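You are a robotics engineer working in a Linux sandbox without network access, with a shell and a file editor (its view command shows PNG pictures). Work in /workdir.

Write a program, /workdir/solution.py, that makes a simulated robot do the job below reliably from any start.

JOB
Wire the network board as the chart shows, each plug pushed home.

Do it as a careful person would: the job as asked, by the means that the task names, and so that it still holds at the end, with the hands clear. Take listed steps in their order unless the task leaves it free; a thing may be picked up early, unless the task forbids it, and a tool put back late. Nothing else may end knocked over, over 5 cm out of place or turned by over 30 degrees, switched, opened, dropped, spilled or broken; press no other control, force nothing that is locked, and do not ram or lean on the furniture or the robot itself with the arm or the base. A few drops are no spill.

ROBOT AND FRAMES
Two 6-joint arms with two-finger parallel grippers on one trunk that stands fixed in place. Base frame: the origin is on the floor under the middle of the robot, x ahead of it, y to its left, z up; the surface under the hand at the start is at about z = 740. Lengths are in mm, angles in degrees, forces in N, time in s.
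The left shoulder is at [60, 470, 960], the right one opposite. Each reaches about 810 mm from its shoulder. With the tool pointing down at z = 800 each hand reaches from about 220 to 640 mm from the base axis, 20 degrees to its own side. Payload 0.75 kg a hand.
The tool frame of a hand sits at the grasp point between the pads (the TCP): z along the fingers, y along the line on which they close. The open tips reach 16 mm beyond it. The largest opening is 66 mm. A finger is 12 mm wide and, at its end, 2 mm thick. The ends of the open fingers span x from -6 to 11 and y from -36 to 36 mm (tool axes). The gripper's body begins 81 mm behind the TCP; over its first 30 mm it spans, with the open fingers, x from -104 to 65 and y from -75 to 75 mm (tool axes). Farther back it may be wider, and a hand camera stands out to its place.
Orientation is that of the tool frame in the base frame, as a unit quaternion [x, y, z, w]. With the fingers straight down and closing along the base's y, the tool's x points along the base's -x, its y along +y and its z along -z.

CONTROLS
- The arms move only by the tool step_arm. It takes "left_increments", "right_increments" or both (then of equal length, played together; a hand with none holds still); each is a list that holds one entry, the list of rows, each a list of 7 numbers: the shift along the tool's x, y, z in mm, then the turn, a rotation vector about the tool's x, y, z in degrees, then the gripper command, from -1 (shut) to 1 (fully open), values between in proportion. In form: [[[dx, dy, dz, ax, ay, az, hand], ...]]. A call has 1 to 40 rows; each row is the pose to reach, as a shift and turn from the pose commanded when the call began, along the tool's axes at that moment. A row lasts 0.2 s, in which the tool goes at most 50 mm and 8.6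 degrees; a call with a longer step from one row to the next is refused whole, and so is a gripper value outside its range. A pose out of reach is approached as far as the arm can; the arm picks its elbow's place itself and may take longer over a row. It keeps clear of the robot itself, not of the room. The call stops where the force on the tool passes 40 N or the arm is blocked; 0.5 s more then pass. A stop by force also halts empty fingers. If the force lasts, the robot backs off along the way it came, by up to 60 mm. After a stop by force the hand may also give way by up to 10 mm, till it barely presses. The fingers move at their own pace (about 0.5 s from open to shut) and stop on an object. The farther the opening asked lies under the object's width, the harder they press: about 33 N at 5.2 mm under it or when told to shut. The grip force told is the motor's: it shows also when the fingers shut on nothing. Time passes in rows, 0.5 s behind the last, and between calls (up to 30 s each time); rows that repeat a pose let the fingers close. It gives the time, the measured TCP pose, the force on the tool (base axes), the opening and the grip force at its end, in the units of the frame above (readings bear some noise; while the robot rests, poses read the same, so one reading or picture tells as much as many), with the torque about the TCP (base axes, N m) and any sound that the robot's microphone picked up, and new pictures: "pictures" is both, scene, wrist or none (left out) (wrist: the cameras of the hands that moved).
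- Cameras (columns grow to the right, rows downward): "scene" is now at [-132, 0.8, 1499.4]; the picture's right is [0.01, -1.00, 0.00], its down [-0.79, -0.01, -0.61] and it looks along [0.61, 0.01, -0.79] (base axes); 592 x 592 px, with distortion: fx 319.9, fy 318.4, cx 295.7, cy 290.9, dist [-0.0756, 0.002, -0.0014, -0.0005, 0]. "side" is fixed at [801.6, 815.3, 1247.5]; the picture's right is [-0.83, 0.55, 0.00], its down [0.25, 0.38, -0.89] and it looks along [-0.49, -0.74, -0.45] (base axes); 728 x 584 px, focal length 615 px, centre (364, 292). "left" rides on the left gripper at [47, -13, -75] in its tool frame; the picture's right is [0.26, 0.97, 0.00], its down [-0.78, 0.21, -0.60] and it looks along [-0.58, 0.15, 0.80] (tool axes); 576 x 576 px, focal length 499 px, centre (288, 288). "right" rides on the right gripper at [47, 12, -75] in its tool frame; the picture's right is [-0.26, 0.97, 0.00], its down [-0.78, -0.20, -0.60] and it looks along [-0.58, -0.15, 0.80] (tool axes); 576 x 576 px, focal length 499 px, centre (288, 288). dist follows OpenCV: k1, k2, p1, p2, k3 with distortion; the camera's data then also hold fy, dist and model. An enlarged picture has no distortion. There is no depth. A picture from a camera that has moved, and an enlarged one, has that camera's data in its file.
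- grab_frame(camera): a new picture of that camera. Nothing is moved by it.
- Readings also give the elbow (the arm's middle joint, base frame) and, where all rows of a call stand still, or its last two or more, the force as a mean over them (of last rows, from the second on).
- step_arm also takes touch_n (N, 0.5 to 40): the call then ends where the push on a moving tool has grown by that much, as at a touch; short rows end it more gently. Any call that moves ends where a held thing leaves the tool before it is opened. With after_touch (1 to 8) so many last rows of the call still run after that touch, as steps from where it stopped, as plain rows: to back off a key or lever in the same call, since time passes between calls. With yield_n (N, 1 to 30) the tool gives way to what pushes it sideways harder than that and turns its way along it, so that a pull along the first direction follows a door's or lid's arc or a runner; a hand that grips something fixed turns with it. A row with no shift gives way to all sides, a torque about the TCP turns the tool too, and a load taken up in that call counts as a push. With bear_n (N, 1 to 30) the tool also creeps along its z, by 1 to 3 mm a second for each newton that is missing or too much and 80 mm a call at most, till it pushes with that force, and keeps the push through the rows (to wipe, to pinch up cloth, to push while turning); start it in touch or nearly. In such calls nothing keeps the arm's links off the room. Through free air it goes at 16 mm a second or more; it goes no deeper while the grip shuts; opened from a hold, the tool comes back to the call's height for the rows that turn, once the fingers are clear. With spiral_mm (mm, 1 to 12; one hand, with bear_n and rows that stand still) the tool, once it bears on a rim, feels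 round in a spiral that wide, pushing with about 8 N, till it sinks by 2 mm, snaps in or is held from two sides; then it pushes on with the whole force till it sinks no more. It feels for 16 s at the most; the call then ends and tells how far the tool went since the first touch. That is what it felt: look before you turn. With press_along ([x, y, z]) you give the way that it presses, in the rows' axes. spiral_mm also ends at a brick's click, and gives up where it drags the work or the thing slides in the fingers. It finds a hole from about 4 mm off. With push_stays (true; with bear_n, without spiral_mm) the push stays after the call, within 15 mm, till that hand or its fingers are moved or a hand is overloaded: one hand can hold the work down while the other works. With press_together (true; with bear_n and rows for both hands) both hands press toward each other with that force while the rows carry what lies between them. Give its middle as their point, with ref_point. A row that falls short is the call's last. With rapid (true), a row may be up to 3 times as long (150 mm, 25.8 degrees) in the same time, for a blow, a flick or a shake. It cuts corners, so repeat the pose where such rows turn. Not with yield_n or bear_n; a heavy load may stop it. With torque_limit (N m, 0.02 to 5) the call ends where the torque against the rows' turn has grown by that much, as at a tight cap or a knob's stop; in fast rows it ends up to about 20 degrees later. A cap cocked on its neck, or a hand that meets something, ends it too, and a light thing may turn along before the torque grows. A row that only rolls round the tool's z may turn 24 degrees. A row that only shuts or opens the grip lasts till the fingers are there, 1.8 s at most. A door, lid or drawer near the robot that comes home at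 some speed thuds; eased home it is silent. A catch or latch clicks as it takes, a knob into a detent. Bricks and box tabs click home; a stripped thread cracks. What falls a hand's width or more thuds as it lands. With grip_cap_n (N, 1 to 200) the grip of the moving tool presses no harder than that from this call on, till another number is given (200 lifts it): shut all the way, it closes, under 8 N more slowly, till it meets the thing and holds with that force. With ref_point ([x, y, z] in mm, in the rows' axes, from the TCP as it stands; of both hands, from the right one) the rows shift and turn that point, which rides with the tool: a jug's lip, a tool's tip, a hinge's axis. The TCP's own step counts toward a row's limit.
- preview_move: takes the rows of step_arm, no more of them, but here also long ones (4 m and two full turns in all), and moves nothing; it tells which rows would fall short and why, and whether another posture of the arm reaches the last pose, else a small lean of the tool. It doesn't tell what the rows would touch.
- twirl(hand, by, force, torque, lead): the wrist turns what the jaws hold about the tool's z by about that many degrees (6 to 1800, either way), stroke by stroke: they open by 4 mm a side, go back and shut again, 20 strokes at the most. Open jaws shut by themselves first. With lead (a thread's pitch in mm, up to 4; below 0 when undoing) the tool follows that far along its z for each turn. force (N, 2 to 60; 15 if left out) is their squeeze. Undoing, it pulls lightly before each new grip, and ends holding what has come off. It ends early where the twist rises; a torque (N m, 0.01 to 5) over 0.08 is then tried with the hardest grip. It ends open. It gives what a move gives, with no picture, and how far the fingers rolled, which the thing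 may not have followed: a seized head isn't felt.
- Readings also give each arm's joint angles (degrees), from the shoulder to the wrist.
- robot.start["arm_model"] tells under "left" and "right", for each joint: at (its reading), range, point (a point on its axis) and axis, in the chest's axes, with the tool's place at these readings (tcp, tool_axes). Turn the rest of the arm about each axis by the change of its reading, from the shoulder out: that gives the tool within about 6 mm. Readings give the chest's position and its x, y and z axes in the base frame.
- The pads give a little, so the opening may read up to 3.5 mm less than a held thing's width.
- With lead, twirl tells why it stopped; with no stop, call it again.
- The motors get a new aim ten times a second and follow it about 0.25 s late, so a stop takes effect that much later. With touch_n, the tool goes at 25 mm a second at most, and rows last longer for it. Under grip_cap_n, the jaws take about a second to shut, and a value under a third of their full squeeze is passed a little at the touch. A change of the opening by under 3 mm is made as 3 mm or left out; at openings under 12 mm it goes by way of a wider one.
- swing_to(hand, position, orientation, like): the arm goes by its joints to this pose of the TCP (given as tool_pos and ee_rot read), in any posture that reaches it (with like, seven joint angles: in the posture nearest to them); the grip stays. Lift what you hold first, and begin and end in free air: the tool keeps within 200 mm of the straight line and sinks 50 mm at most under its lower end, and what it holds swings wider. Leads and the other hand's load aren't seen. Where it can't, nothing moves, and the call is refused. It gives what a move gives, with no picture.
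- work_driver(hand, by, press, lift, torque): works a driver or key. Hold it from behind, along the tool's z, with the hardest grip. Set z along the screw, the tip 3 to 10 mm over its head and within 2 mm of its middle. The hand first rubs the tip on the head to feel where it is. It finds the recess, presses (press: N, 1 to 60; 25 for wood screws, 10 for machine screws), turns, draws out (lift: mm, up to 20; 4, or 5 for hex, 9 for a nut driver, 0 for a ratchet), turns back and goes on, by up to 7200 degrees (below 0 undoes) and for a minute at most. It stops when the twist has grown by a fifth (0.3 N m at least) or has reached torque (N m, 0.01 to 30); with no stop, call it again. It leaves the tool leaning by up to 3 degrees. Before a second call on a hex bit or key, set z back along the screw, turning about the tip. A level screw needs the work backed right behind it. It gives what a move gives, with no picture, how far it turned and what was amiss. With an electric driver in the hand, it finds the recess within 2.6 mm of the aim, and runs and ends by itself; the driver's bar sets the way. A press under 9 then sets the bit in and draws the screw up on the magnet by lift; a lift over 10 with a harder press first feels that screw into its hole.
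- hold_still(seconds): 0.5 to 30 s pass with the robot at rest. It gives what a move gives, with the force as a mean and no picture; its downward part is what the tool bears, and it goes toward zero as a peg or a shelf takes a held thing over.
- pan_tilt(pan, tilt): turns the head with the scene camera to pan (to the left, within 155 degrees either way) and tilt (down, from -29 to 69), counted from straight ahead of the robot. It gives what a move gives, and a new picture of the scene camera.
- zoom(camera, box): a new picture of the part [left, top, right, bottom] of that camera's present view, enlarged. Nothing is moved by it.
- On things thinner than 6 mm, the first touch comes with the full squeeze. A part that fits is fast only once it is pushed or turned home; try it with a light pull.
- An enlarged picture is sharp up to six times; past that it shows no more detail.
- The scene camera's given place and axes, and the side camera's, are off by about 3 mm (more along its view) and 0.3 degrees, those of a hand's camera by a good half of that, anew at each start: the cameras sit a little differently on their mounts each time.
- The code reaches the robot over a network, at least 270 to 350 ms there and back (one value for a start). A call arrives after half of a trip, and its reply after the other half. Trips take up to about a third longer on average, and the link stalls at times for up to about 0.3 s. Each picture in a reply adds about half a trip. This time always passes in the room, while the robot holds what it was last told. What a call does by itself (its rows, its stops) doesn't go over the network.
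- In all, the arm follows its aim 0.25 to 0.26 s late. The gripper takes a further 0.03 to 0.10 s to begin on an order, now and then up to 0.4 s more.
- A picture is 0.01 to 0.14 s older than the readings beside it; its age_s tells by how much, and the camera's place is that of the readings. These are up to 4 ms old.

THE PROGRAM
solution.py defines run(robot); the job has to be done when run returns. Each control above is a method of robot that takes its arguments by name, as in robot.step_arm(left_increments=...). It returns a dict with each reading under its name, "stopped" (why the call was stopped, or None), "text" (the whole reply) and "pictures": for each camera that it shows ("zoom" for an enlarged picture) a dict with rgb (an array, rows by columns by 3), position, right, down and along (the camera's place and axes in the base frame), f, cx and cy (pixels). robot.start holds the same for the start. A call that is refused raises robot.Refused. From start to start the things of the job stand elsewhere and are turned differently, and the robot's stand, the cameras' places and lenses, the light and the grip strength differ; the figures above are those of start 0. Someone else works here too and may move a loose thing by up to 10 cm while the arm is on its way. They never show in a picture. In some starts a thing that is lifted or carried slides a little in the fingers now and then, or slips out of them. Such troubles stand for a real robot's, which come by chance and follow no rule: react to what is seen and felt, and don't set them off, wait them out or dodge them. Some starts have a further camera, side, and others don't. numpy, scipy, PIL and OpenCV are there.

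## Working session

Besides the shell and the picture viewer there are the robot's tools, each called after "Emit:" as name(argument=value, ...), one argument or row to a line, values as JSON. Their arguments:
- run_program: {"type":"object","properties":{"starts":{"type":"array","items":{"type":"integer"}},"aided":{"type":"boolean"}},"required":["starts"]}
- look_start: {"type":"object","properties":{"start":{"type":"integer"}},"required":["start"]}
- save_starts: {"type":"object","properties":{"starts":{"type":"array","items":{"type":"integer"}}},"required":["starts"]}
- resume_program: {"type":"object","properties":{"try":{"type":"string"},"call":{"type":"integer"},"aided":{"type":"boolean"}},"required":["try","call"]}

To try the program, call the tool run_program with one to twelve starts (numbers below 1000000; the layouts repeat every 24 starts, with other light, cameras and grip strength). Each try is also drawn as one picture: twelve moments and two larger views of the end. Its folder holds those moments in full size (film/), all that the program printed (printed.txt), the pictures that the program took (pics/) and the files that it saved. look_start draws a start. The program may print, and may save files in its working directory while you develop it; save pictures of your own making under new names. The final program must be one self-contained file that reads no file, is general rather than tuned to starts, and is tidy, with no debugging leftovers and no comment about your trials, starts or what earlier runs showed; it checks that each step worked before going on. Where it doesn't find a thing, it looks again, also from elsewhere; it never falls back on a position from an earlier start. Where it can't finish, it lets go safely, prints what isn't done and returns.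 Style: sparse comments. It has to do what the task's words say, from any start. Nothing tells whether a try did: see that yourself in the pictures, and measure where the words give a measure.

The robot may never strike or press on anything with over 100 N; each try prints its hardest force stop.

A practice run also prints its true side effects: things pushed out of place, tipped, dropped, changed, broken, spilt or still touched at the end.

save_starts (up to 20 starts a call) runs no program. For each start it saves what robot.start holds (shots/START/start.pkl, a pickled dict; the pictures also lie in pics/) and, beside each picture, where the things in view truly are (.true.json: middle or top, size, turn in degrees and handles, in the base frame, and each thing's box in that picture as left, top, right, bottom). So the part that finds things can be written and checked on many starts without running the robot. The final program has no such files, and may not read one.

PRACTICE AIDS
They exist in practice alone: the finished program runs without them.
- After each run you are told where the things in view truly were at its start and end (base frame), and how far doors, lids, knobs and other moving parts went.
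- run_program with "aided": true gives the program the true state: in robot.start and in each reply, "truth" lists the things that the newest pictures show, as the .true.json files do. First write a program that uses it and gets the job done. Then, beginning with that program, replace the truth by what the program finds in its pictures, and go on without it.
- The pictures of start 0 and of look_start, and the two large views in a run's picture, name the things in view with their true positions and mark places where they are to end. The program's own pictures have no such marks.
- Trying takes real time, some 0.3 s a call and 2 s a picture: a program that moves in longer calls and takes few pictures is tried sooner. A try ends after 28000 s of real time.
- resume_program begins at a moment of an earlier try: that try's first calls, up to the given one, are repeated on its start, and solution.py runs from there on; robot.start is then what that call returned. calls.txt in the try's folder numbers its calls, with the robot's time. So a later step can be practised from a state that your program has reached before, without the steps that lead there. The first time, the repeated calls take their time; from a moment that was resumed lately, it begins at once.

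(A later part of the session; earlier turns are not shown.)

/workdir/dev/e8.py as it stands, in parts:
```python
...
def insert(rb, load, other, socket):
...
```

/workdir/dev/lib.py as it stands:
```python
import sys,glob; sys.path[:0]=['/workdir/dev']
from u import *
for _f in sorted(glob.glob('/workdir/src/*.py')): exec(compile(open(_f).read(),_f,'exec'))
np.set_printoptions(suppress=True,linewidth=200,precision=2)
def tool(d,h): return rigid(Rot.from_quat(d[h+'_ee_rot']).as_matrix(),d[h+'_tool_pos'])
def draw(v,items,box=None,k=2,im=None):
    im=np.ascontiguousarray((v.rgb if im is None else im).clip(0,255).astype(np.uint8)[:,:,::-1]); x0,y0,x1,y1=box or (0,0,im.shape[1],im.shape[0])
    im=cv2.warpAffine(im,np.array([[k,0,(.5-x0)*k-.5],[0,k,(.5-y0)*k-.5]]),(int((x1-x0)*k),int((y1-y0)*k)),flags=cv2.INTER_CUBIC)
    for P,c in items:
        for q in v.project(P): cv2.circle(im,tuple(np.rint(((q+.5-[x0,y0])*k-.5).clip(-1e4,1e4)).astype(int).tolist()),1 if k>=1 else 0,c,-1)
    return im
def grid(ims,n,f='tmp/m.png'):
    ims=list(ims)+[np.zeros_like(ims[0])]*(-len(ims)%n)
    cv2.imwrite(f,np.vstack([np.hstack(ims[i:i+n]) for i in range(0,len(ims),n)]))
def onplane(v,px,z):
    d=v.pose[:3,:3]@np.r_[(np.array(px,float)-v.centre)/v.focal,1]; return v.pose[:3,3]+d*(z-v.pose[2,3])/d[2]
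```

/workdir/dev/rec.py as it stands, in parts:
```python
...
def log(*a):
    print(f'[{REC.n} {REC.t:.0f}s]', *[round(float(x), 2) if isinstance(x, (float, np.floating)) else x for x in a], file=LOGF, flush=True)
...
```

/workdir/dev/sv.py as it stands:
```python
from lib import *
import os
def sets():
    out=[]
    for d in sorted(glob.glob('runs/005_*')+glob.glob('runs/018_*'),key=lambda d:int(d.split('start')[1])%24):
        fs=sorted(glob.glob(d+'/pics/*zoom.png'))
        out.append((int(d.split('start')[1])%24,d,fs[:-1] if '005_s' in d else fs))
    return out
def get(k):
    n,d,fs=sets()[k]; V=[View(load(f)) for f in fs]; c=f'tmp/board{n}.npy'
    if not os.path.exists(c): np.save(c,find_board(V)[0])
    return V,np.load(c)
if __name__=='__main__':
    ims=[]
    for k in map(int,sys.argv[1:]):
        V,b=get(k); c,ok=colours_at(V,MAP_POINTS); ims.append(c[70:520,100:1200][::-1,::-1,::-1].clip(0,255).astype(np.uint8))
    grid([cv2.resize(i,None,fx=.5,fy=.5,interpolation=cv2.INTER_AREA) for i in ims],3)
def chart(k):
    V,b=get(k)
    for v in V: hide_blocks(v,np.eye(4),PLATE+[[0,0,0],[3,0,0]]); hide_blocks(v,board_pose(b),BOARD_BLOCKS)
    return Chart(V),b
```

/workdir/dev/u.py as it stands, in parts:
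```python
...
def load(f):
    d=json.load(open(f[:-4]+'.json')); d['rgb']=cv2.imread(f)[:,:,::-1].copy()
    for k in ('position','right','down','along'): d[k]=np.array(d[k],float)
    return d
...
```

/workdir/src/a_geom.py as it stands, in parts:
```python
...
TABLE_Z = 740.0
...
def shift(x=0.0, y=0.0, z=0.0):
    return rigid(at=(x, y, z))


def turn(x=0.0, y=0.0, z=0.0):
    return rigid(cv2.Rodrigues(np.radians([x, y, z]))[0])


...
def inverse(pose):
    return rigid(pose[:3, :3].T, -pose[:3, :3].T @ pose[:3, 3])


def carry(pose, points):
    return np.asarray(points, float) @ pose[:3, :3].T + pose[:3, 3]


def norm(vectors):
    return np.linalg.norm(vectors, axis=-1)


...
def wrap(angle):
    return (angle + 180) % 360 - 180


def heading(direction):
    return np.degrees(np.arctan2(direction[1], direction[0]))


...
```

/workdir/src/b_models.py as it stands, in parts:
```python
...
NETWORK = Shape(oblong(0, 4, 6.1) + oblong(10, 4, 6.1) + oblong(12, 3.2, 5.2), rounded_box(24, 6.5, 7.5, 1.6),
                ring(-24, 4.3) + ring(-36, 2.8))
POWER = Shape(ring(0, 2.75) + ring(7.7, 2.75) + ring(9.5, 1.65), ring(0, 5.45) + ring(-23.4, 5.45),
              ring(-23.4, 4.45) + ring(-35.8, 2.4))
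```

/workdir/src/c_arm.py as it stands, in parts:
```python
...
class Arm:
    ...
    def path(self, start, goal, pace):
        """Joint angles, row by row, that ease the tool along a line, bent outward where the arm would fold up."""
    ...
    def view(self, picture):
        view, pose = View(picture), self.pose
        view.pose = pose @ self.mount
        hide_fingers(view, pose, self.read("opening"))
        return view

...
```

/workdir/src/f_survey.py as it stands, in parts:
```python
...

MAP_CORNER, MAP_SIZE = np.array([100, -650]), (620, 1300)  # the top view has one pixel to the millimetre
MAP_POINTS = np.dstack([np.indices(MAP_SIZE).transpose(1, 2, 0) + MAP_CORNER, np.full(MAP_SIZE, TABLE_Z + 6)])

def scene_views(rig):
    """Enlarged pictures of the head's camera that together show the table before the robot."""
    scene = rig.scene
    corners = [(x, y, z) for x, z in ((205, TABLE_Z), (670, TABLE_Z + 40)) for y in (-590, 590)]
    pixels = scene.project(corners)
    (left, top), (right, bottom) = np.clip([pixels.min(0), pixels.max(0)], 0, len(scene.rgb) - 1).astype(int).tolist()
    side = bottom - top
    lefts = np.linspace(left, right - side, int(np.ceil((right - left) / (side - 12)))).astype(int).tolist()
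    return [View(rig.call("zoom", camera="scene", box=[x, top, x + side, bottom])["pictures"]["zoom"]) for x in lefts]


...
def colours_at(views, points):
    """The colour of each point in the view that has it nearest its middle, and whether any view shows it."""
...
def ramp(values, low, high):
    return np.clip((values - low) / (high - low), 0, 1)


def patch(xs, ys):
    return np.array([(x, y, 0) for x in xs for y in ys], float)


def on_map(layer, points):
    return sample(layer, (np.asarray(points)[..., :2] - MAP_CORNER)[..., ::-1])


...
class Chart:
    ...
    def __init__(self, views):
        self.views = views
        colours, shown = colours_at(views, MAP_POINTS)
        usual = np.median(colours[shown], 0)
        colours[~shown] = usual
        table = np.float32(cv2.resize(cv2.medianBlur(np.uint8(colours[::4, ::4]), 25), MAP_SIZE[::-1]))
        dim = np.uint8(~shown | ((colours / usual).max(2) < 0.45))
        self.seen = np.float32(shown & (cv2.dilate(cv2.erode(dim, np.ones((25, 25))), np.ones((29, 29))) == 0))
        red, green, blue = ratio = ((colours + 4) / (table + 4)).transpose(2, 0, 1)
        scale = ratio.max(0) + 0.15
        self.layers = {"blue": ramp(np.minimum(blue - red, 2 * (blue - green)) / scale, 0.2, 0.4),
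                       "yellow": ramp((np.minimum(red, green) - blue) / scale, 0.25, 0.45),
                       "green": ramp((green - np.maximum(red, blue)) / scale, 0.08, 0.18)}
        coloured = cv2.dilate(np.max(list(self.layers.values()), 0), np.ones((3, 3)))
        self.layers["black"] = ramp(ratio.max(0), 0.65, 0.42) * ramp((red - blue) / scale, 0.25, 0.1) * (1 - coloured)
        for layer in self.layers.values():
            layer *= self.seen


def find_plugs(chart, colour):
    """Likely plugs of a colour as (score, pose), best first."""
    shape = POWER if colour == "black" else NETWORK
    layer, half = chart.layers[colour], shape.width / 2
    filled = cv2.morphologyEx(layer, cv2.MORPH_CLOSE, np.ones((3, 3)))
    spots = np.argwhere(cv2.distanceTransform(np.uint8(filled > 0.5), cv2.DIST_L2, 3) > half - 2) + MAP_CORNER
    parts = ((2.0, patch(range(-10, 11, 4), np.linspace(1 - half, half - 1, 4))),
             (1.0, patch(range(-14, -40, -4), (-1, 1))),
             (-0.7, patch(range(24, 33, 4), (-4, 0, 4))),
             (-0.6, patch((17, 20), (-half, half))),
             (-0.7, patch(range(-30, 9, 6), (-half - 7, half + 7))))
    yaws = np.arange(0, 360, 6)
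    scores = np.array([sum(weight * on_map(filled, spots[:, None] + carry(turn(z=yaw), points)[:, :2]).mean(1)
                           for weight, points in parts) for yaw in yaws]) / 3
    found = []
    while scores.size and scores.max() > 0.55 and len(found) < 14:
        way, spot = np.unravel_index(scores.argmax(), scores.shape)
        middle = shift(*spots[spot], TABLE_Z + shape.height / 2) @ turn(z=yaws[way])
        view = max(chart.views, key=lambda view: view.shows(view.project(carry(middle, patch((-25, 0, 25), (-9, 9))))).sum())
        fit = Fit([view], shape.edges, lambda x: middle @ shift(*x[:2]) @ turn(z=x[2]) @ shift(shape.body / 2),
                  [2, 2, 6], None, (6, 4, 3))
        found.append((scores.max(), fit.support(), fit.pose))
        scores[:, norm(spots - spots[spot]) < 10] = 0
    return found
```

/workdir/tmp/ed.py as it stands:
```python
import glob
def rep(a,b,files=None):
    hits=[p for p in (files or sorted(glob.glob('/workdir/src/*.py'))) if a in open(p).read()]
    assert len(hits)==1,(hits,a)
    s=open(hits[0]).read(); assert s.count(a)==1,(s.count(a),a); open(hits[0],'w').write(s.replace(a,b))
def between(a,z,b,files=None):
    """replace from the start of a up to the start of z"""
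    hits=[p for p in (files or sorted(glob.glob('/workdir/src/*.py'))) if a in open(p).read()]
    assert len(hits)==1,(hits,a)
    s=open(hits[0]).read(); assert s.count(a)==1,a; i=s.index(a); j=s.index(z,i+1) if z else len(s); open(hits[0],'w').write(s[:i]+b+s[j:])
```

View /workdir/tmp/m.png

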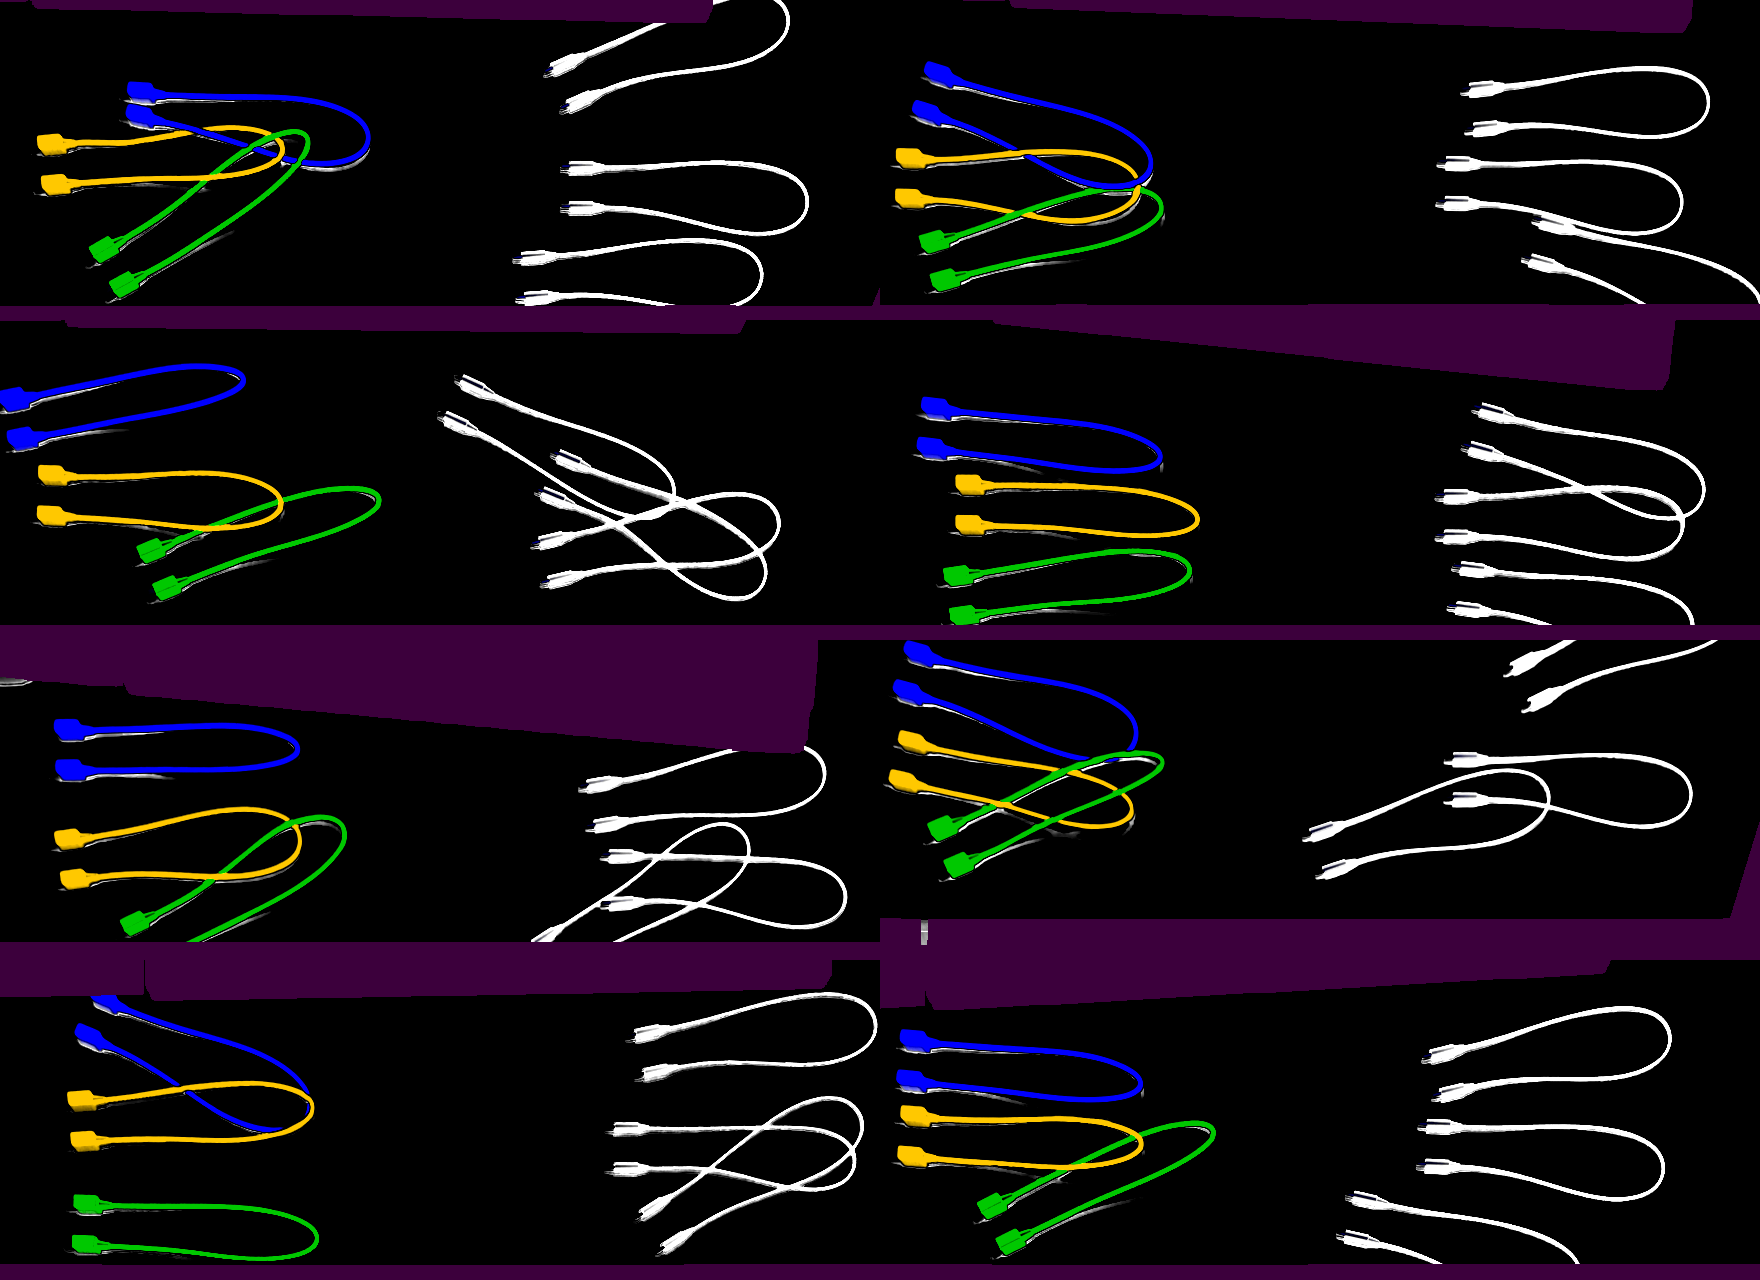

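```bash
cd /workdir && cat > tmp/e.py <<'E'
from ed import *
between('def find_plugs(',None,'''def find_plugs(chart, colour):
    """Likely plugs of a colour as (score, pose), best first."""
    shape, outline = (POWER, POWER_OUTLINE) if colour == "black" else (NETWORK, NETWORK_OUTLINE)
    filled = cv2.morphologyEx(chart.layers[colour], cv2.MORPH_CLOSE, np.ones((3, 3)))
    spots = np.argwhere(cv2.blur(filled, (11, 11)) > 0.68) + MAP_CORNER
    others = np.max([layer for name, layer in chart.layers.items() if name not in (colour, "black")], 0)
    filled = np.maximum(filled, 0.4 * np.maximum(1 - chart.seen, others))
    points = patch(range(-46, 33, 2), range(-16, 17, 2))
    depth = np.array([cv2.pointPolygonTest(outline, point[:2].tolist(), True) for point in points])
    points, depth = points[depth > -8], depth[depth > -8]
    weights = np.clip(depth / 2, -0.6, 1) / np.clip(depth / 2, 0, 1).sum()
    yaws = np.arange(0, 360, 5)
    scores = np.array([on_map(filled, spots[:, None] + carry(turn(z=yaw), points)[:, :2]) @ weights for yaw in yaws])
    found = []
    while scores.size and scores.max() > 0.4:
        way, spot = np.unravel_index(scores.argmax(), scores.shape)
        middle = shift(*spots[spot], TABLE_Z + shape.height / 2) @ turn(z=yaws[way])
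        found.append((scores.max(), middle @ shift(shape.body / 2)))
        scores[:, cKDTree(carry(middle, patch(range(-24, 9, 4), [0]))[:, :2]).query(spots)[0] < 9] = 0
    return found
''')
rep('''def scene_views(rig):''','''def mirrored(side):
    return np.float32(side + [(x, -y) for x, y in side[::-1]])


# How the plugs look in the top view, round the middle of the body.
POWER_OUTLINE = mirrored([(20, 2.5), (13, 3), (12, 7), (-12, 7), (-13, 5.5), (-25, 3.2), (-70, 2.8)])
NETWORK_OUTLINE = mirrored([(15, 5), (12, 9.5), (-12, 9.5), (-15, 5.2), (-25, 3.5), (-70, 3.2)])


def scene_views(rig):''')
E
PYTHONPATH=tmp python tmp/e.py; cat > tmp/c3.py <<'E'
import sys,time; sys.path.insert(0,'dev')
from sv import *
E=[]
for k in range(24):
    t=time.time(); C,b=chart(k); s=''; n,d,_=sets()[k]; T=pickle.load(open(d+'/log.pkl','rb'))[0][3]['truth']
    B=T[0]; off=b[:2]-carry(shift(*B['centre'])@turn(z=B['yaw']+90),(-69,0,0))[:2]; P=np.array([x['centre'][:2] for x in T if 'plug' in x['name']])
    for c in C.layers:
        F=find_plugs(C,c); s+=' '+c[:3]
        for a,p in F[:9 if c=='black' else 3]:
            e=carry(p,(-12,0,0))[:2]-off-P; e=e[norm(e).argmin()]; s+=' %d%s'%(a*100,'*'*(norm(e)<12)) if 0 else ' %d'%(a*100)+('*' if norm(e)<12 else '')
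            if norm(e)<12: E.append(e)
    print(k,s,round(time.time()-t,1))
print(np.mean(E,0),np.std(E,0))
E
python tmp/c3.py
```

```text
0  blu 91* 90* yel 88* 87* gre 92* 91* bla 86* 85* 84 83* 80 57 2.0
1  blu 85* 82* yel 92* 91* 40* gre 93* 92* 41* bla 89* 88* 87* 86 85 74* 57 45 43 2.6
2  blu 93* 90* 47* yel 94* 90* gre 93* 92* bla 86* 84* 83* 79 78 50 47 41 2.6
3  blu 92* 90* 41* yel 92* 91* gre 96* 94* bla 91* 91* 90* 87 86 86* 64 53 50 2.2
4  blu 92* 70* 40 yel 91* 90* gre 94* 93* bla 88* 87 86* 86 86* 84* 44 1.7
5  blu 91* 87* 47* yel 92* 90* gre 94* 92* 43* bla 87* 86* 85* 85* 85 83 70 69 66 2.4
6  blu 92* 88* 40 yel 84* 84* gre 93* 93* 41 bla 86* 85* 85* 84* 82 81 53 51 46 1.9
7  blu 91* 88* yel 87* 75* gre 90* 88* bla 90* 88* 85* 78 78 74* 55 1.8
8  blu 90* 89* 44* yel 89* 88* gre 93* 91* bla 87 85* 85 82* 80* 66* 50 2.2
9  blu 90* 88* yel 93* 90* gre 92* 92* 42* bla 90 89 87* 86* 84* 73* 68 64 60 2.4
10  blu 90* 90* 47* yel 91* 91* gre 89* 88* bla 87 86* 85* 85* 82 80* 61 60 59 2.6
11  blu 87* 66* yel 91* 86* gre 92* 90* bla 85* 84* 84* 83 81 81* 51 51 47 2.1
12  blu 93* 92* 40 yel 93* 90* gre 92* bla 88 87 81* 71* 62* 57 57 54 40 2.0
13  blu 92* 92* yel 93* 92* gre 92* 84* bla 89* 83* 82* 81 80 68 64 54 52 2.3
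14  blu 91* 90* yel 93* 90* gre 93* 90* bla 90* 87* 82* 81 79* 73 62 61 55 2.5
15  blu 90* 89* yel 91* 89* 43* gre 93* 90* bla 89* 85 84* 84* 82 54* 52 44 40 2.6
16  blu 90* 90* 42 yel 91* 91* 40* gre 94* 92* 42* bla 84* 83* 81* 80 79* 76 60 53 51 2.5
17  blu 89* 89* yel 89* 86* gre 94* 93* 40 bla 92* 89* 87* 82* 82 80 63 62 56 2.4
18  blu 86* 85* yel 89* 89* gre 94* 93* bla 89* 89* 85* 84* 79 77 63 61 60 2.9
19  blu 92* 89* yel 91* 91* gre 91* 84* bla 86* 85* 84* 80 79* 78 63 57 52 2.6
20  blu 89* 88* 42* yel 92* 90* gre 93* 92* 41* bla 86 84 82* 82* 81* 81* 52 42 2.1
21  blu 92* 91* yel 90* 88* gre 66* bla 91* 88* 81 78 57 56 53 47 47 1.9
22  blu 90* 88* 43 yel 89* 87* gre 91* 89* 46 bla 88 86 85* 85* 84* 71* 50 47 2.2
23  blu 90* 88* yel 89* 88* gre 89* 88* bla 90* 89* 88* 87 86* 84 74 63 61 2.8
[-0.21  0.2 ] [3.05 2.07]
```

```bash
cd /workdir && cat > tmp/e.py <<'E'
from ed import *
between('def find_plugs(',None,'''class Plug:
    """One end of a lead: loose on the table, or seated in a socket. `cable` is its cable's course in the top view."""

    def __init__(self, colour, pose, likeness=1.0, socket=None):
        self.colour, self.pose, self.likeness, self.socket = colour, pose, likeness, socket
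        self.shape = POWER if colour == "black" else NETWORK
        self.middle, self.yaw = carry(pose, (-self.shape.body / 2, 0, 0)), heading(pose[:3, 0])
        self.cable = np.zeros((0, 2))

    def matches(self, other):
        return norm(self.middle - other.middle) < 10 and abs(wrap(self.yaw - other.yaw)) < 25


def find_plugs(chart, colour):
    """What looks like a loose plug of this colour, likeliest first."""
    shape, outline = (POWER, POWER_OUTLINE) if colour == "black" else (NETWORK, NETWORK_OUTLINE)
    filled = cv2.morphologyEx(chart.layers[colour], cv2.MORPH_CLOSE, np.ones((3, 3)))
    spots = np.argwhere(cv2.blur(filled, (11, 11)) > 0.68) + MAP_CORNER
    maybe = np.maximum(filled, 0.4 * chart.covered(colour))
    points = patch(range(-46, 33, 2), range(-16, 17, 2))
    depth = np.array([cv2.pointPolygonTest(outline, point[:2].tolist(), True) for point in points])
    points, depth = points[depth > -8], depth[depth > -8]
    weights = np.clip(depth / 2, -0.6, 1) / np.clip(depth / 2, 0, 1).sum()
    yaws = np.arange(0, 360, 5)
    scores = np.array([on_map(maybe, spots[:, None] + carry(turn(z=yaw), points)[:, :2]) @ weights for yaw in yaws])
    plugs = []
    while scores.size and scores.max() > 0.42:
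        way, spot = np.unravel_index(scores.argmax(), scores.shape)
        pose = shift(*spots[spot], TABLE_Z + shape.height / 2) @ turn(z=yaws[way]) @ shift(shape.body / 2)
        runs_on = max(on_map(filled, carry(pose @ turn(z=yaw), patch(range(12, 40, 2), [side]))).mean()
                      for yaw in range(-30, 31, 6) for side in (-3, 0, 3))
        plugs.append(Plug(colour, pose, scores.max() - 0.25 * runs_on ** 2))
        scores[:, cKDTree(carry(pose, patch(range(-36, -3, 4), [0]))[:, :2]).query(spots)[0] < 9] = 0
    return sorted(plugs, key=lambda plug: -plug.likeness)


class Trace:
    """A beam search along everything that may be the cable behind a plug, favouring smooth courses."""
    STEP = 8

    def __init__(self, chart, plug, ridge):
        self.start, self.yaw = chart.apparent(carry(plug.pose, (-plug.shape.tail, 0, 0))), plug.yaw
        states = np.array([[*self.start, plug.yaw + 180, 0, 0, 0]])  # x, y, heading, bend, cost, parent
        self.steps = [states]
        for _ in range(int(1.2 * CABLE_LENGTH / self.STEP)):
            parent = np.arange(len(states)).repeat(9)
            x, y, yaw, bent, cost, _ = states[parent].T
            bend = 0.7 * bent + np.tile([-26, -15, -8, -3, 0, 3, 8, 15, 26], len(states))
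            step = self.STEP * np.stack([np.cos(np.radians(yaw + bend)), np.sin(np.radians(yaw + bend))], 1)
            at = np.stack([x, y], 1) + step
            cost += 1.5 * (2 - on_map(ridge, at) - on_map(ridge, at - step / 2)) + (bend / 45) ** 2 + ((bend - bent) / 20) ** 2
            states = np.c_[at, yaw + bend, bend, cost, parent][np.argsort(cost)]
            cells = np.rint(states[:, :3] / (2.5, 2.5, 8)) @ (1e6, 1e3, 1)
            states = states[np.sort(np.unique(cells, return_index=True)[1])[:700]]
            self.steps.append(states)

    def best(self, ending):
        """The cost and course of the best cable of about the right length; ending(states) rates where it ends."""
        costs = [states[:, 4] + ending(states) + ((count * self.STEP - CABLE_LENGTH) / 18) ** 2
                 for count, states in enumerate(self.steps)]
        last = int(np.argmin([cost.min() for cost in costs]))
        index, course = costs[last].argmin(), []
        for states in self.steps[last::-1]:
            course.append(states[index, :2])
            index = int(states[index, 5])
        return costs[last].min(), np.array(course[::-1])

    def arrival(self, states):
        return (norm(states[:, :2] - self.start) / 6) ** 2 + (wrap(states[:, 2] - self.yaw) / 25) ** 2


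def best_choice(options, count, needed):
    """The cheapest set of at most count options (cost, plugs, course) that share no plug and hold the needed ones."""
    best = 1e3 * len(needed), []
    for index, option in enumerate(options if count else []):
        cost, plugs, _ = option
        rest = [other for other in options[index + 1:] if not set(other[1]) & set(plugs)]
        more, chosen = best_choice(rest, count - 1, needed - set(plugs))
        if cost + more < best[0]:
            best = cost + more, [option] + chosen
    return best


def find_leads(chart, colour, count, seated, earlier):
    """Up to count unfinished leads of a colour, each as its one or two known plugs, a seated one first."""
    plugs = seated + [plug for plug in find_plugs(chart, colour)[:2 * count + 2] if plug.likeness > 0.35]
    ridge = np.maximum(ramp(cv2.GaussianBlur(chart.layers[colour], (0, 0), 1.5), 0, 0.85), 0.85 * chart.covered(colour))
    traces = {plug: Trace(chart, plug, ridge) for plug in plugs}
    options = []
    for index, plug in enumerate(plugs):
        cost, course = traces[plug].best(lambda states: 0)
        options.append((min(cost, 30) - 60 * plug.likeness, [plug], course))
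        for other in plugs[max(index + 1, len(seated)):]:
            cost, course = traces[plug].best(traces[other].arrival)
            along, beside, _ = carry(inverse(plug.pose), other.pose[:3, 3])
            twins = abs(along) < 10 and abs(beside) < 52 and abs(wrap(plug.yaw - other.yaw)) < 18
            known = any(all(any(end.matches(old) for old in lead) for end in (plug, other)) for lead in earlier)
            options.append((min(cost, 50) - 60 * (plug.likeness + other.likeness) - 6 * twins - 8 * known,
                            [plug, other], course if cost < 50 else course[:0]))
    chosen = best_choice(options, count, set(seated))[1]
    for _, lead, course in chosen:
        lead[-1].cable, lead[0].cable = course[::-1], course
        lead[0].cost = _ + 60 * sum(p.likeness for p in lead)  #D
    return [lead for _, lead, _ in chosen]
''')
rep('''            layer *= self.seen
''','''            layer *= self.seen

    def covered(self, colour):
        """Where a lead of this colour could lie without showing."""
        others = [layer for name, layer in self.layers.items() if name not in (colour, "black")]
        return cv2.dilate(np.max(others + [1 - self.seen], 0), np.ones((3, 3)))

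    def apparent(self, point):
        """Where a point above the table shows in the top view."""
        eye = self.views[0].pose[:3, 3]
        return (eye + (point - eye) * (MAP_POINTS[0, 0, 2] - eye[2]) / (point[2] - eye[2]))[:2]
''')
rep('MAP_CORNER, MAP_SIZE =','CABLE_LENGTH = 450\nMAP_CORNER, MAP_SIZE =')
E
PYTHONPATH=tmp python tmp/e.py; cat >> dev/sv.py <<'E'
def paint(C,leads,k=.6):
    im=np.ascontiguousarray(colours_at(C.views,MAP_POINTS)[0][:,:,::-1].clip(0,255).astype(np.uint8)); px=lambda p:np.int32(np.rint((np.asarray(p)[...,:2]-MAP_CORNER)[...,::-1]))
    for l,c in zip(leads,[(0,0,255),(255,255,0),(255,0,255)]*2):
        if len(l[0].cable): cv2.polylines(im,[px(l[0].cable)],False,c,2)
        for p in l: cv2.arrowedLine(im,px(p.middle).tolist(),px(carry(p.pose,(25,0,0))).tolist(),c,2,tipLength=.4)
    return cv2.resize(im[70:480,110:1120][::-1,::-1],None,fx=k,fy=k,interpolation=cv2.INTER_AREA)
E
cat > tmp/c3.py <<'E'
import sys,time; sys.path.insert(0,'dev')
from sv import *
ims=[]
for k in range(24):
    t=time.time(); C,b=chart(k); leads=[l for c in C.layers for l in find_leads(C,c,3 if c=='black' else 1,[],[])]
    print(k,' | '.join('%s %d c%.0f L%d'%(l[0].colour[:3],len(l),l[0].cost,8*len(l[0].cable)-8) for l in leads),round(time.time()-t,1)); ims.append(paint(C,leads,.42))
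grid(ims,4)
E
python tmp/c3.py || rm tmp/m.png
```

```text
0 blu 2 c5 L424 | yel 2 c7 L456 | gre 2 c-0 L440 | bla 2 c1 L440 | bla 1 c16 L440 | bla 2 c2 L440 3.2
1 blu 2 c1 L440 | yel 2 c4 L432 | gre 2 c3 L432 | bla 2 c0 L440 | bla 2 c6 L440 | bla 2 c4 L440 4.2
2 blu 2 c3 L424 | yel 2 c-1 L440 | gre 2 c1 L440 | bla 2 c0 L440 | bla 1 c15 L440 | bla 2 c0 L440 4.0
3 blu 2 c3 L424 | yel 2 c1 L440 | gre 2 c1 L440 | bla 2 c5 L440 | bla 2 c-1 L440 | bla 2 c0 L440 3.4
4 blu 2 c2 L440 | yel 2 c7 L424 | gre 2 c1 L432 | bla 2 c44 L-8 | bla 2 c2 L440 | bla 2 c3 L440 3.1
5 blu 2 c4 L424 | yel 2 c1 L432 | gre 2 c2 L432 | bla 2 c2 L440 | bla 2 c-1 L440 | bla 2 c1 L440 3.8
6 blu 2 c44 L-8 | yel 2 c4 L432 | gre 2 c6 L448 | bla 2 c5 L440 | bla 2 c44 L-8 | bla 2 c4 L440 3.7
7 blu 2 c4 L440 | yel 2 c1 L432 | gre 2 c44 L-8 | bla 2 c3 L440 | bla 2 c6 L448 | bla 2 c2 L440 3.2
8 blu 2 c2 L440 | yel 2 c4 L424 | gre 2 c3 L424 | bla 2 c7 L440 | bla 2 c44 L-8 | bla 2 c4 L432 3.5
9 blu 2 c2 L432 | yel 2 c1 L448 | gre 2 c-0 L440 | bla 2 c6 L448 | bla 2 c3 L448 | bla 2 c-1 L440 3.8
10 blu 2 c5 L424 | yel 2 c2 L432 | gre 2 c44 L-8 | bla 2 c7 L440 | bla 2 c1 L440 | bla 2 c1 L440 3.8
11 blu 2 c5 L448 | yel 2 c1 L432 | gre 2 c2 L432 | bla 2 c9 L440 | bla 2 c12 L440 | bla 2 c9 L440 3.2
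12 blu 2 c4 L432 | yel 2 c0 L440 | gre 1 c7 L440 | bla 2 c9 L432 | bla 2 c6 L440 | bla 2 c23 L392 3.1
13 blu 2 c4 L424 | yel 2 c1 L432 | gre 2 c2 L432 | bla 1 c16 L440 | bla 2 c3 L440 | bla 2 c0 L440 3.9
14 blu 2 c4 L424 | yel 2 c-0 L432 | gre 2 c3 L432 | bla 2 c-1 L440 | bla 2 c3 L440 | bla 2 c0 L440 4.3
15 blu 2 c-0 L440 | yel 2 c1 L440 | gre 2 c3 L432 | bla 2 c50 L-8 | bla 2 c2 L440 | bla 2 c2 L440 4.1
16 blu 2 c4 L424 | yel 2 c4 L424 | gre 2 c1 L432 | bla 2 c9 L448 | bla 2 c2 L440 | bla 2 c1 L432 4.6
17 blu 2 c2 L424 | yel 2 c3 L440 | gre 2 c13 L416 | bla 2 c11 L440 | bla 2 c3 L424 | bla 2 c5 L448 4.2
18 blu 2 c-0 L448 | yel 2 c3 L440 | gre 2 c11 L416 | bla 2 c1 L440 | bla 2 c-3 L440 | bla 2 c-2 L448 4.6
19 blu 2 c4 L424 | yel 2 c4 L424 | gre 2 c1 L432 | bla 2 c-2 L440 | bla 2 c44 L-8 | bla 2 c1 L432 3.5
20 blu 2 c3 L424 | yel 2 c4 L424 | gre 2 c5 L424 | bla 2 c1 L440 | bla 2 c44 L-8 | bla 2 c0 L440 3.7
21 blu 2 c5 L424 | yel 2 c2 L432 | gre 1 c17 L440 | bla 2 c5 L440 | bla 2 c5 L440 | bla 2 c50 L-8 2.8
22 blu 2 c1 L448 | yel 2 c7 L432 | gre 2 c8 L424 | bla 2 c5 L440 | bla 2 c2 L440 | bla 2 c3 L440 3.3
23 blu 2 c3 L424 | yel 2 c7 L424 | gre 2 c44 L-8 | bla 2 c0 L432 | bla 2 c2 L440 | bla 2 c3 L432 3.5
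```

View /workdir/tmp/m.png

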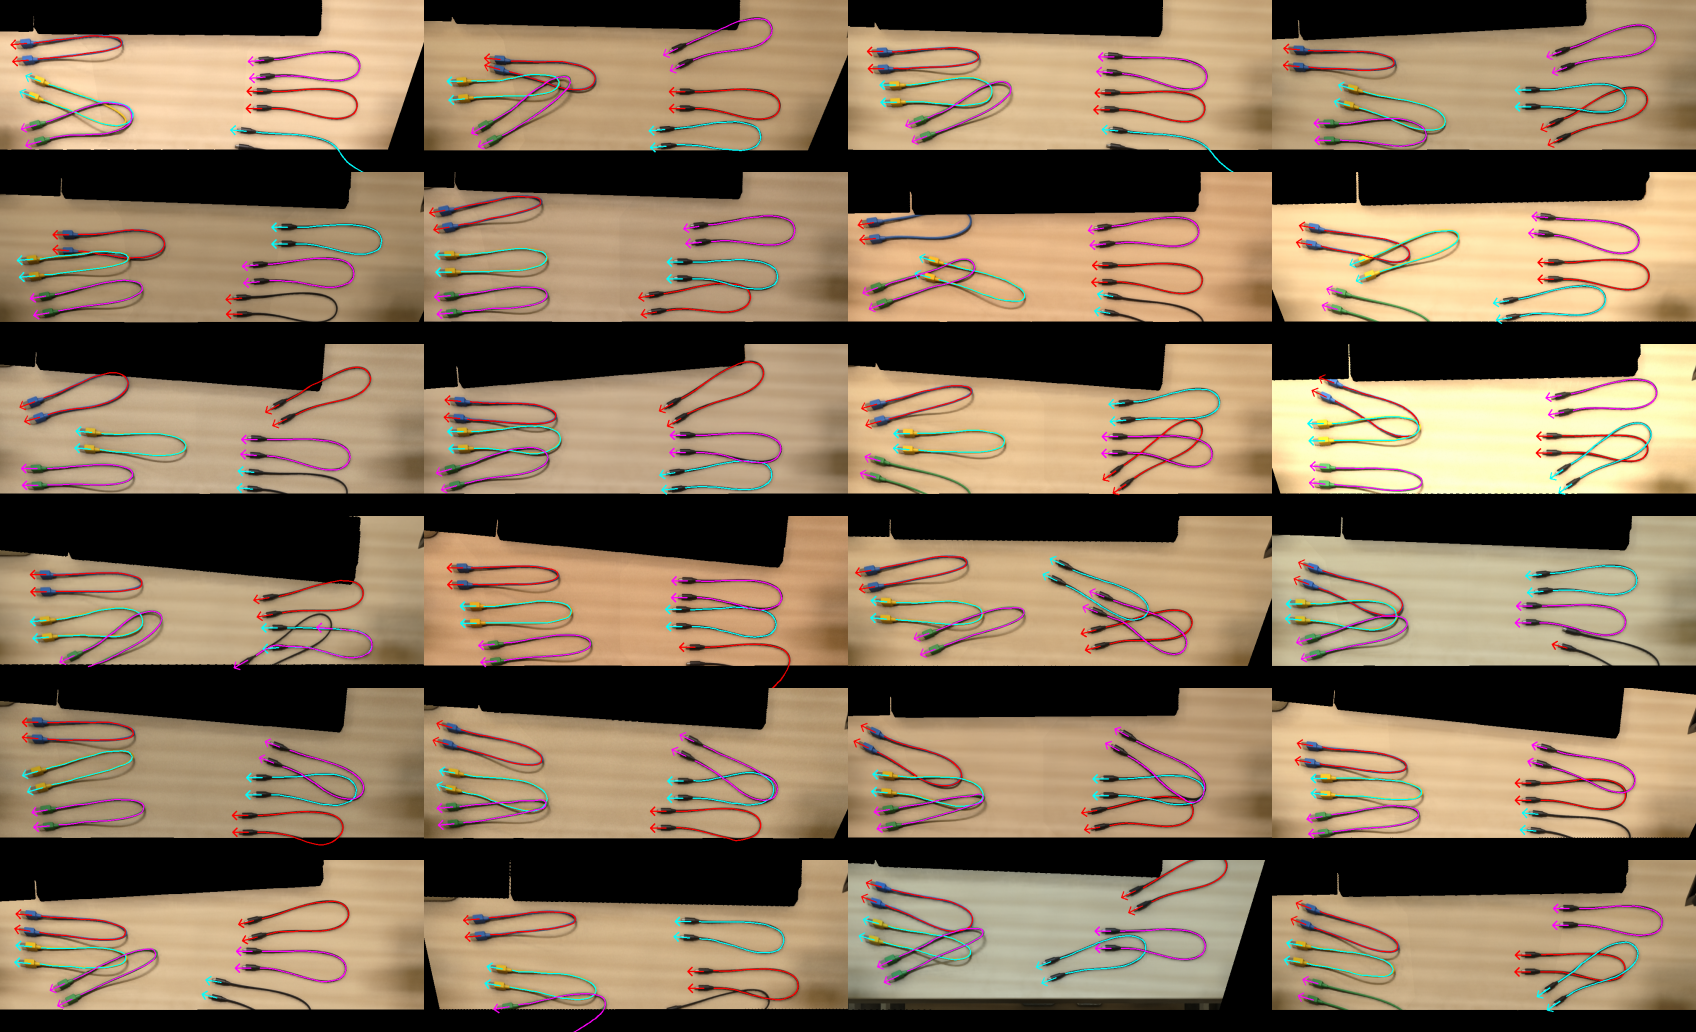

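```bash
cd /workdir
cat > tmp/e.py <<'E'
from ed import *
rep('CABLE_LENGTH = 450','CABLE_LENGTH = 440')
rep('''            cells = np.rint(states[:, :3] / (2.5, 2.5, 8)) @ (1e6, 1e3, 1)
            states = states[np.sort(np.unique(cells, return_index=True)[1])[:700]]
''','''            hidden = on_map(chart.seen, states) < 0.5
            states = np.r_[self.thin(states[~hidden], (2.5, 2.5, 8))[:400], self.thin(states[hidden], (9, 9, 25))[:700]]
''')
rep('''    def best(self, ending):''','''    @staticmethod
    def thin(states, cell):
        return states[np.sort(np.unique(np.rint(states[:, :3] / cell) @ (1e6, 1e3, 1), return_index=True)[1])]

    def best(self, ending):''')
rep('''    ridge = np.maximum(ramp(cv2.GaussianBlur(chart.layers[colour], (0, 0), 1.5), 0, 0.85), 0.85 * chart.covered(colour))
''','''    unseen = 0.88 * chart.covered(colour) * ramp(ndimage.distance_transform_edt(1 - chart.seen), 200, 30)
    ridge = np.maximum(ramp(cv2.GaussianBlur(chart.layers[colour], (0, 0), 1.5), 0, 0.85), unseen)
    untraced = 66 if colour == "black" else 45
''')
rep('''min(cost, 50) - 60''','''min(cost, untraced) - 60''')
rep('''course if cost < 50 else course[:0]))''','''course if cost < untraced else None))''')
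rep('''        cost, course = traces[plug].best(lambda states: 0)
        options.append((min(cost, 30) - 60 * plug.likeness, [plug], course))
''','''        cost, plug.cable = traces[plug].best(lambda states: 0)
        options.append((np.clip(cost, 12, 30) - 60 * plug.likeness, [plug], None))
''')
rep('''        lead[-1].cable, lead[0].cable = course[::-1], course
''','''        if course is not None:
            lead[0].cable, lead[1].cable = course, course[::-1]
''')
E
PYTHONPATH=tmp python tmp/e.py; python tmp/c3.py | cut -c1-150
```

```text
0 blu 2 c3 L424 | yel 2 c6 L456 | gre 2 c-1 L440 | bla 2 c0 L440 | bla 1 c15 L432 | bla 2 c1 L440 4.0
1 blu 2 c0 L440 | yel 2 c3 L432 | gre 2 c2 L432 | bla 2 c-0 L440 | bla 2 c7 L440 | bla 2 c3 L440 4.8
2 blu 2 c2 L424 | yel 2 c-1 L440 | gre 2 c0 L432 | bla 2 c0 L440 | bla 1 c13 L432 | bla 2 c-0 L440 5.0
3 blu 2 c1 L424 | yel 2 c0 L440 | gre 2 c0 L440 | bla 2 c4 L440 | bla 2 c-1 L440 | bla 2 c-0 L440 4.5
4 blu 2 c1 L440 | yel 2 c5 L416 | gre 2 c0 L432 | bla 2 c9 L440 | bla 2 c1 L440 | bla 2 c3 L440 4.1
5 blu 2 c3 L424 | yel 2 c0 L432 | gre 2 c1 L432 | bla 2 c1 L440 | bla 2 c-1 L440 | bla 2 c1 L440 5.1
6 blu 2 c5 L440 | yel 2 c3 L432 | gre 2 c5 L440 | bla 2 c5 L440 | bla 2 c11 L424 | bla 2 c3 L440 4.8
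7 blu 2 c4 L440 | yel 2 c0 L432 | gre 2 c7 L432 | bla 2 c3 L440 | bla 2 c6 L440 | bla 2 c1 L440 3.7
8 blu 2 c2 L448 | yel 2 c3 L424 | gre 2 c2 L424 | bla 2 c8 L440 | bla 2 c9 L440 | bla 2 c4 L432 4.4
9 blu 2 c1 L432 | yel 2 c1 L440 | gre 2 c-1 L440 | bla 2 c6 L440 | bla 2 c2 L440 | bla 2 c-1 L440 4.9
10 blu 2 c4 L424 | yel 2 c1 L432 | gre 2 c6 L424 | bla 2 c7 L440 | bla 2 c0 L440 | bla 2 c1 L440 4.9
11 blu 2 c4 L448 | yel 2 c0 L432 | gre 2 c1 L432 | bla 2 c9 L440 | bla 2 c11 L440 | bla 2 c9 L440 4.4
12 blu 2 c3 L424 | yel 2 c-0 L440 | gre 1 c12 L432 | bla 2 c7 L432 | bla 2 c5 L432 | bla 2 c20 L392 3.9
13 blu 2 c3 L424 | yel 2 c0 L432 | gre 2 c1 L432 | bla 1 c14 L432 | bla 2 c3 L440 | bla 2 c-0 L440 4.2
14 blu 2 c3 L424 | yel 2 c-1 L432 | gre 2 c2 L432 | bla 2 c-1 L440 | bla 2 c2 L440 | bla 2 c0 L440 4.3
15 blu 2 c-1 L440 | yel 2 c1 L440 | gre 2 c2 L432 | bla 1 c14 L440 | bla 2 c2 L440 | bla 2 c2 L440 4.6
16 blu 2 c2 L424 | yel 2 c3 L424 | gre 2 c-0 L432 | bla 2 c9 L440 | bla 2 c2 L440 | bla 2 c0 L432 4.7
17 blu 2 c1 L424 | yel 2 c2 L440 | gre 2 c11 L416 | bla 2 c10 L440 | bla 2 c2 L424 | bla 2 c5 L440 4.3
18 blu 2 c-0 L448 | yel 2 c2 L440 | gre 2 c10 L408 | bla 2 c1 L440 | bla 2 c-3 L440 | bla 2 c-3 L440 5.2
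19 blu 2 c3 L424 | yel 2 c3 L424 | gre 2 c1 L432 | bla 2 c-2 L440 | bla 2 c9 L432 | bla 2 c0 L432 4.3
20 blu 2 c1 L424 | yel 2 c2 L424 | gre 2 c4 L424 | bla 2 c1 L440 | bla 2 c8 L424 | bla 2 c-0 L440 4.8
21 blu 2 c3 L424 | yel 2 c1 L432 | gre 1 c14 L432 | bla 2 c4 L440 | bla 2 c4 L440 | bla 1 c30 L432 4.0
22 blu 2 c1 L448 | yel 2 c6 L432 | gre 2 c6 L424 | bla 2 c5 L440 | bla 2 c2 L440 | bla 2 c3 L440 4.1
23 blu 2 c2 L424 | yel 2 c6 L424 | gre 2 c9 L432 | bla 2 c-0 L432 | bla 2 c2 L440 | bla 2 c3 L432 4.3
```

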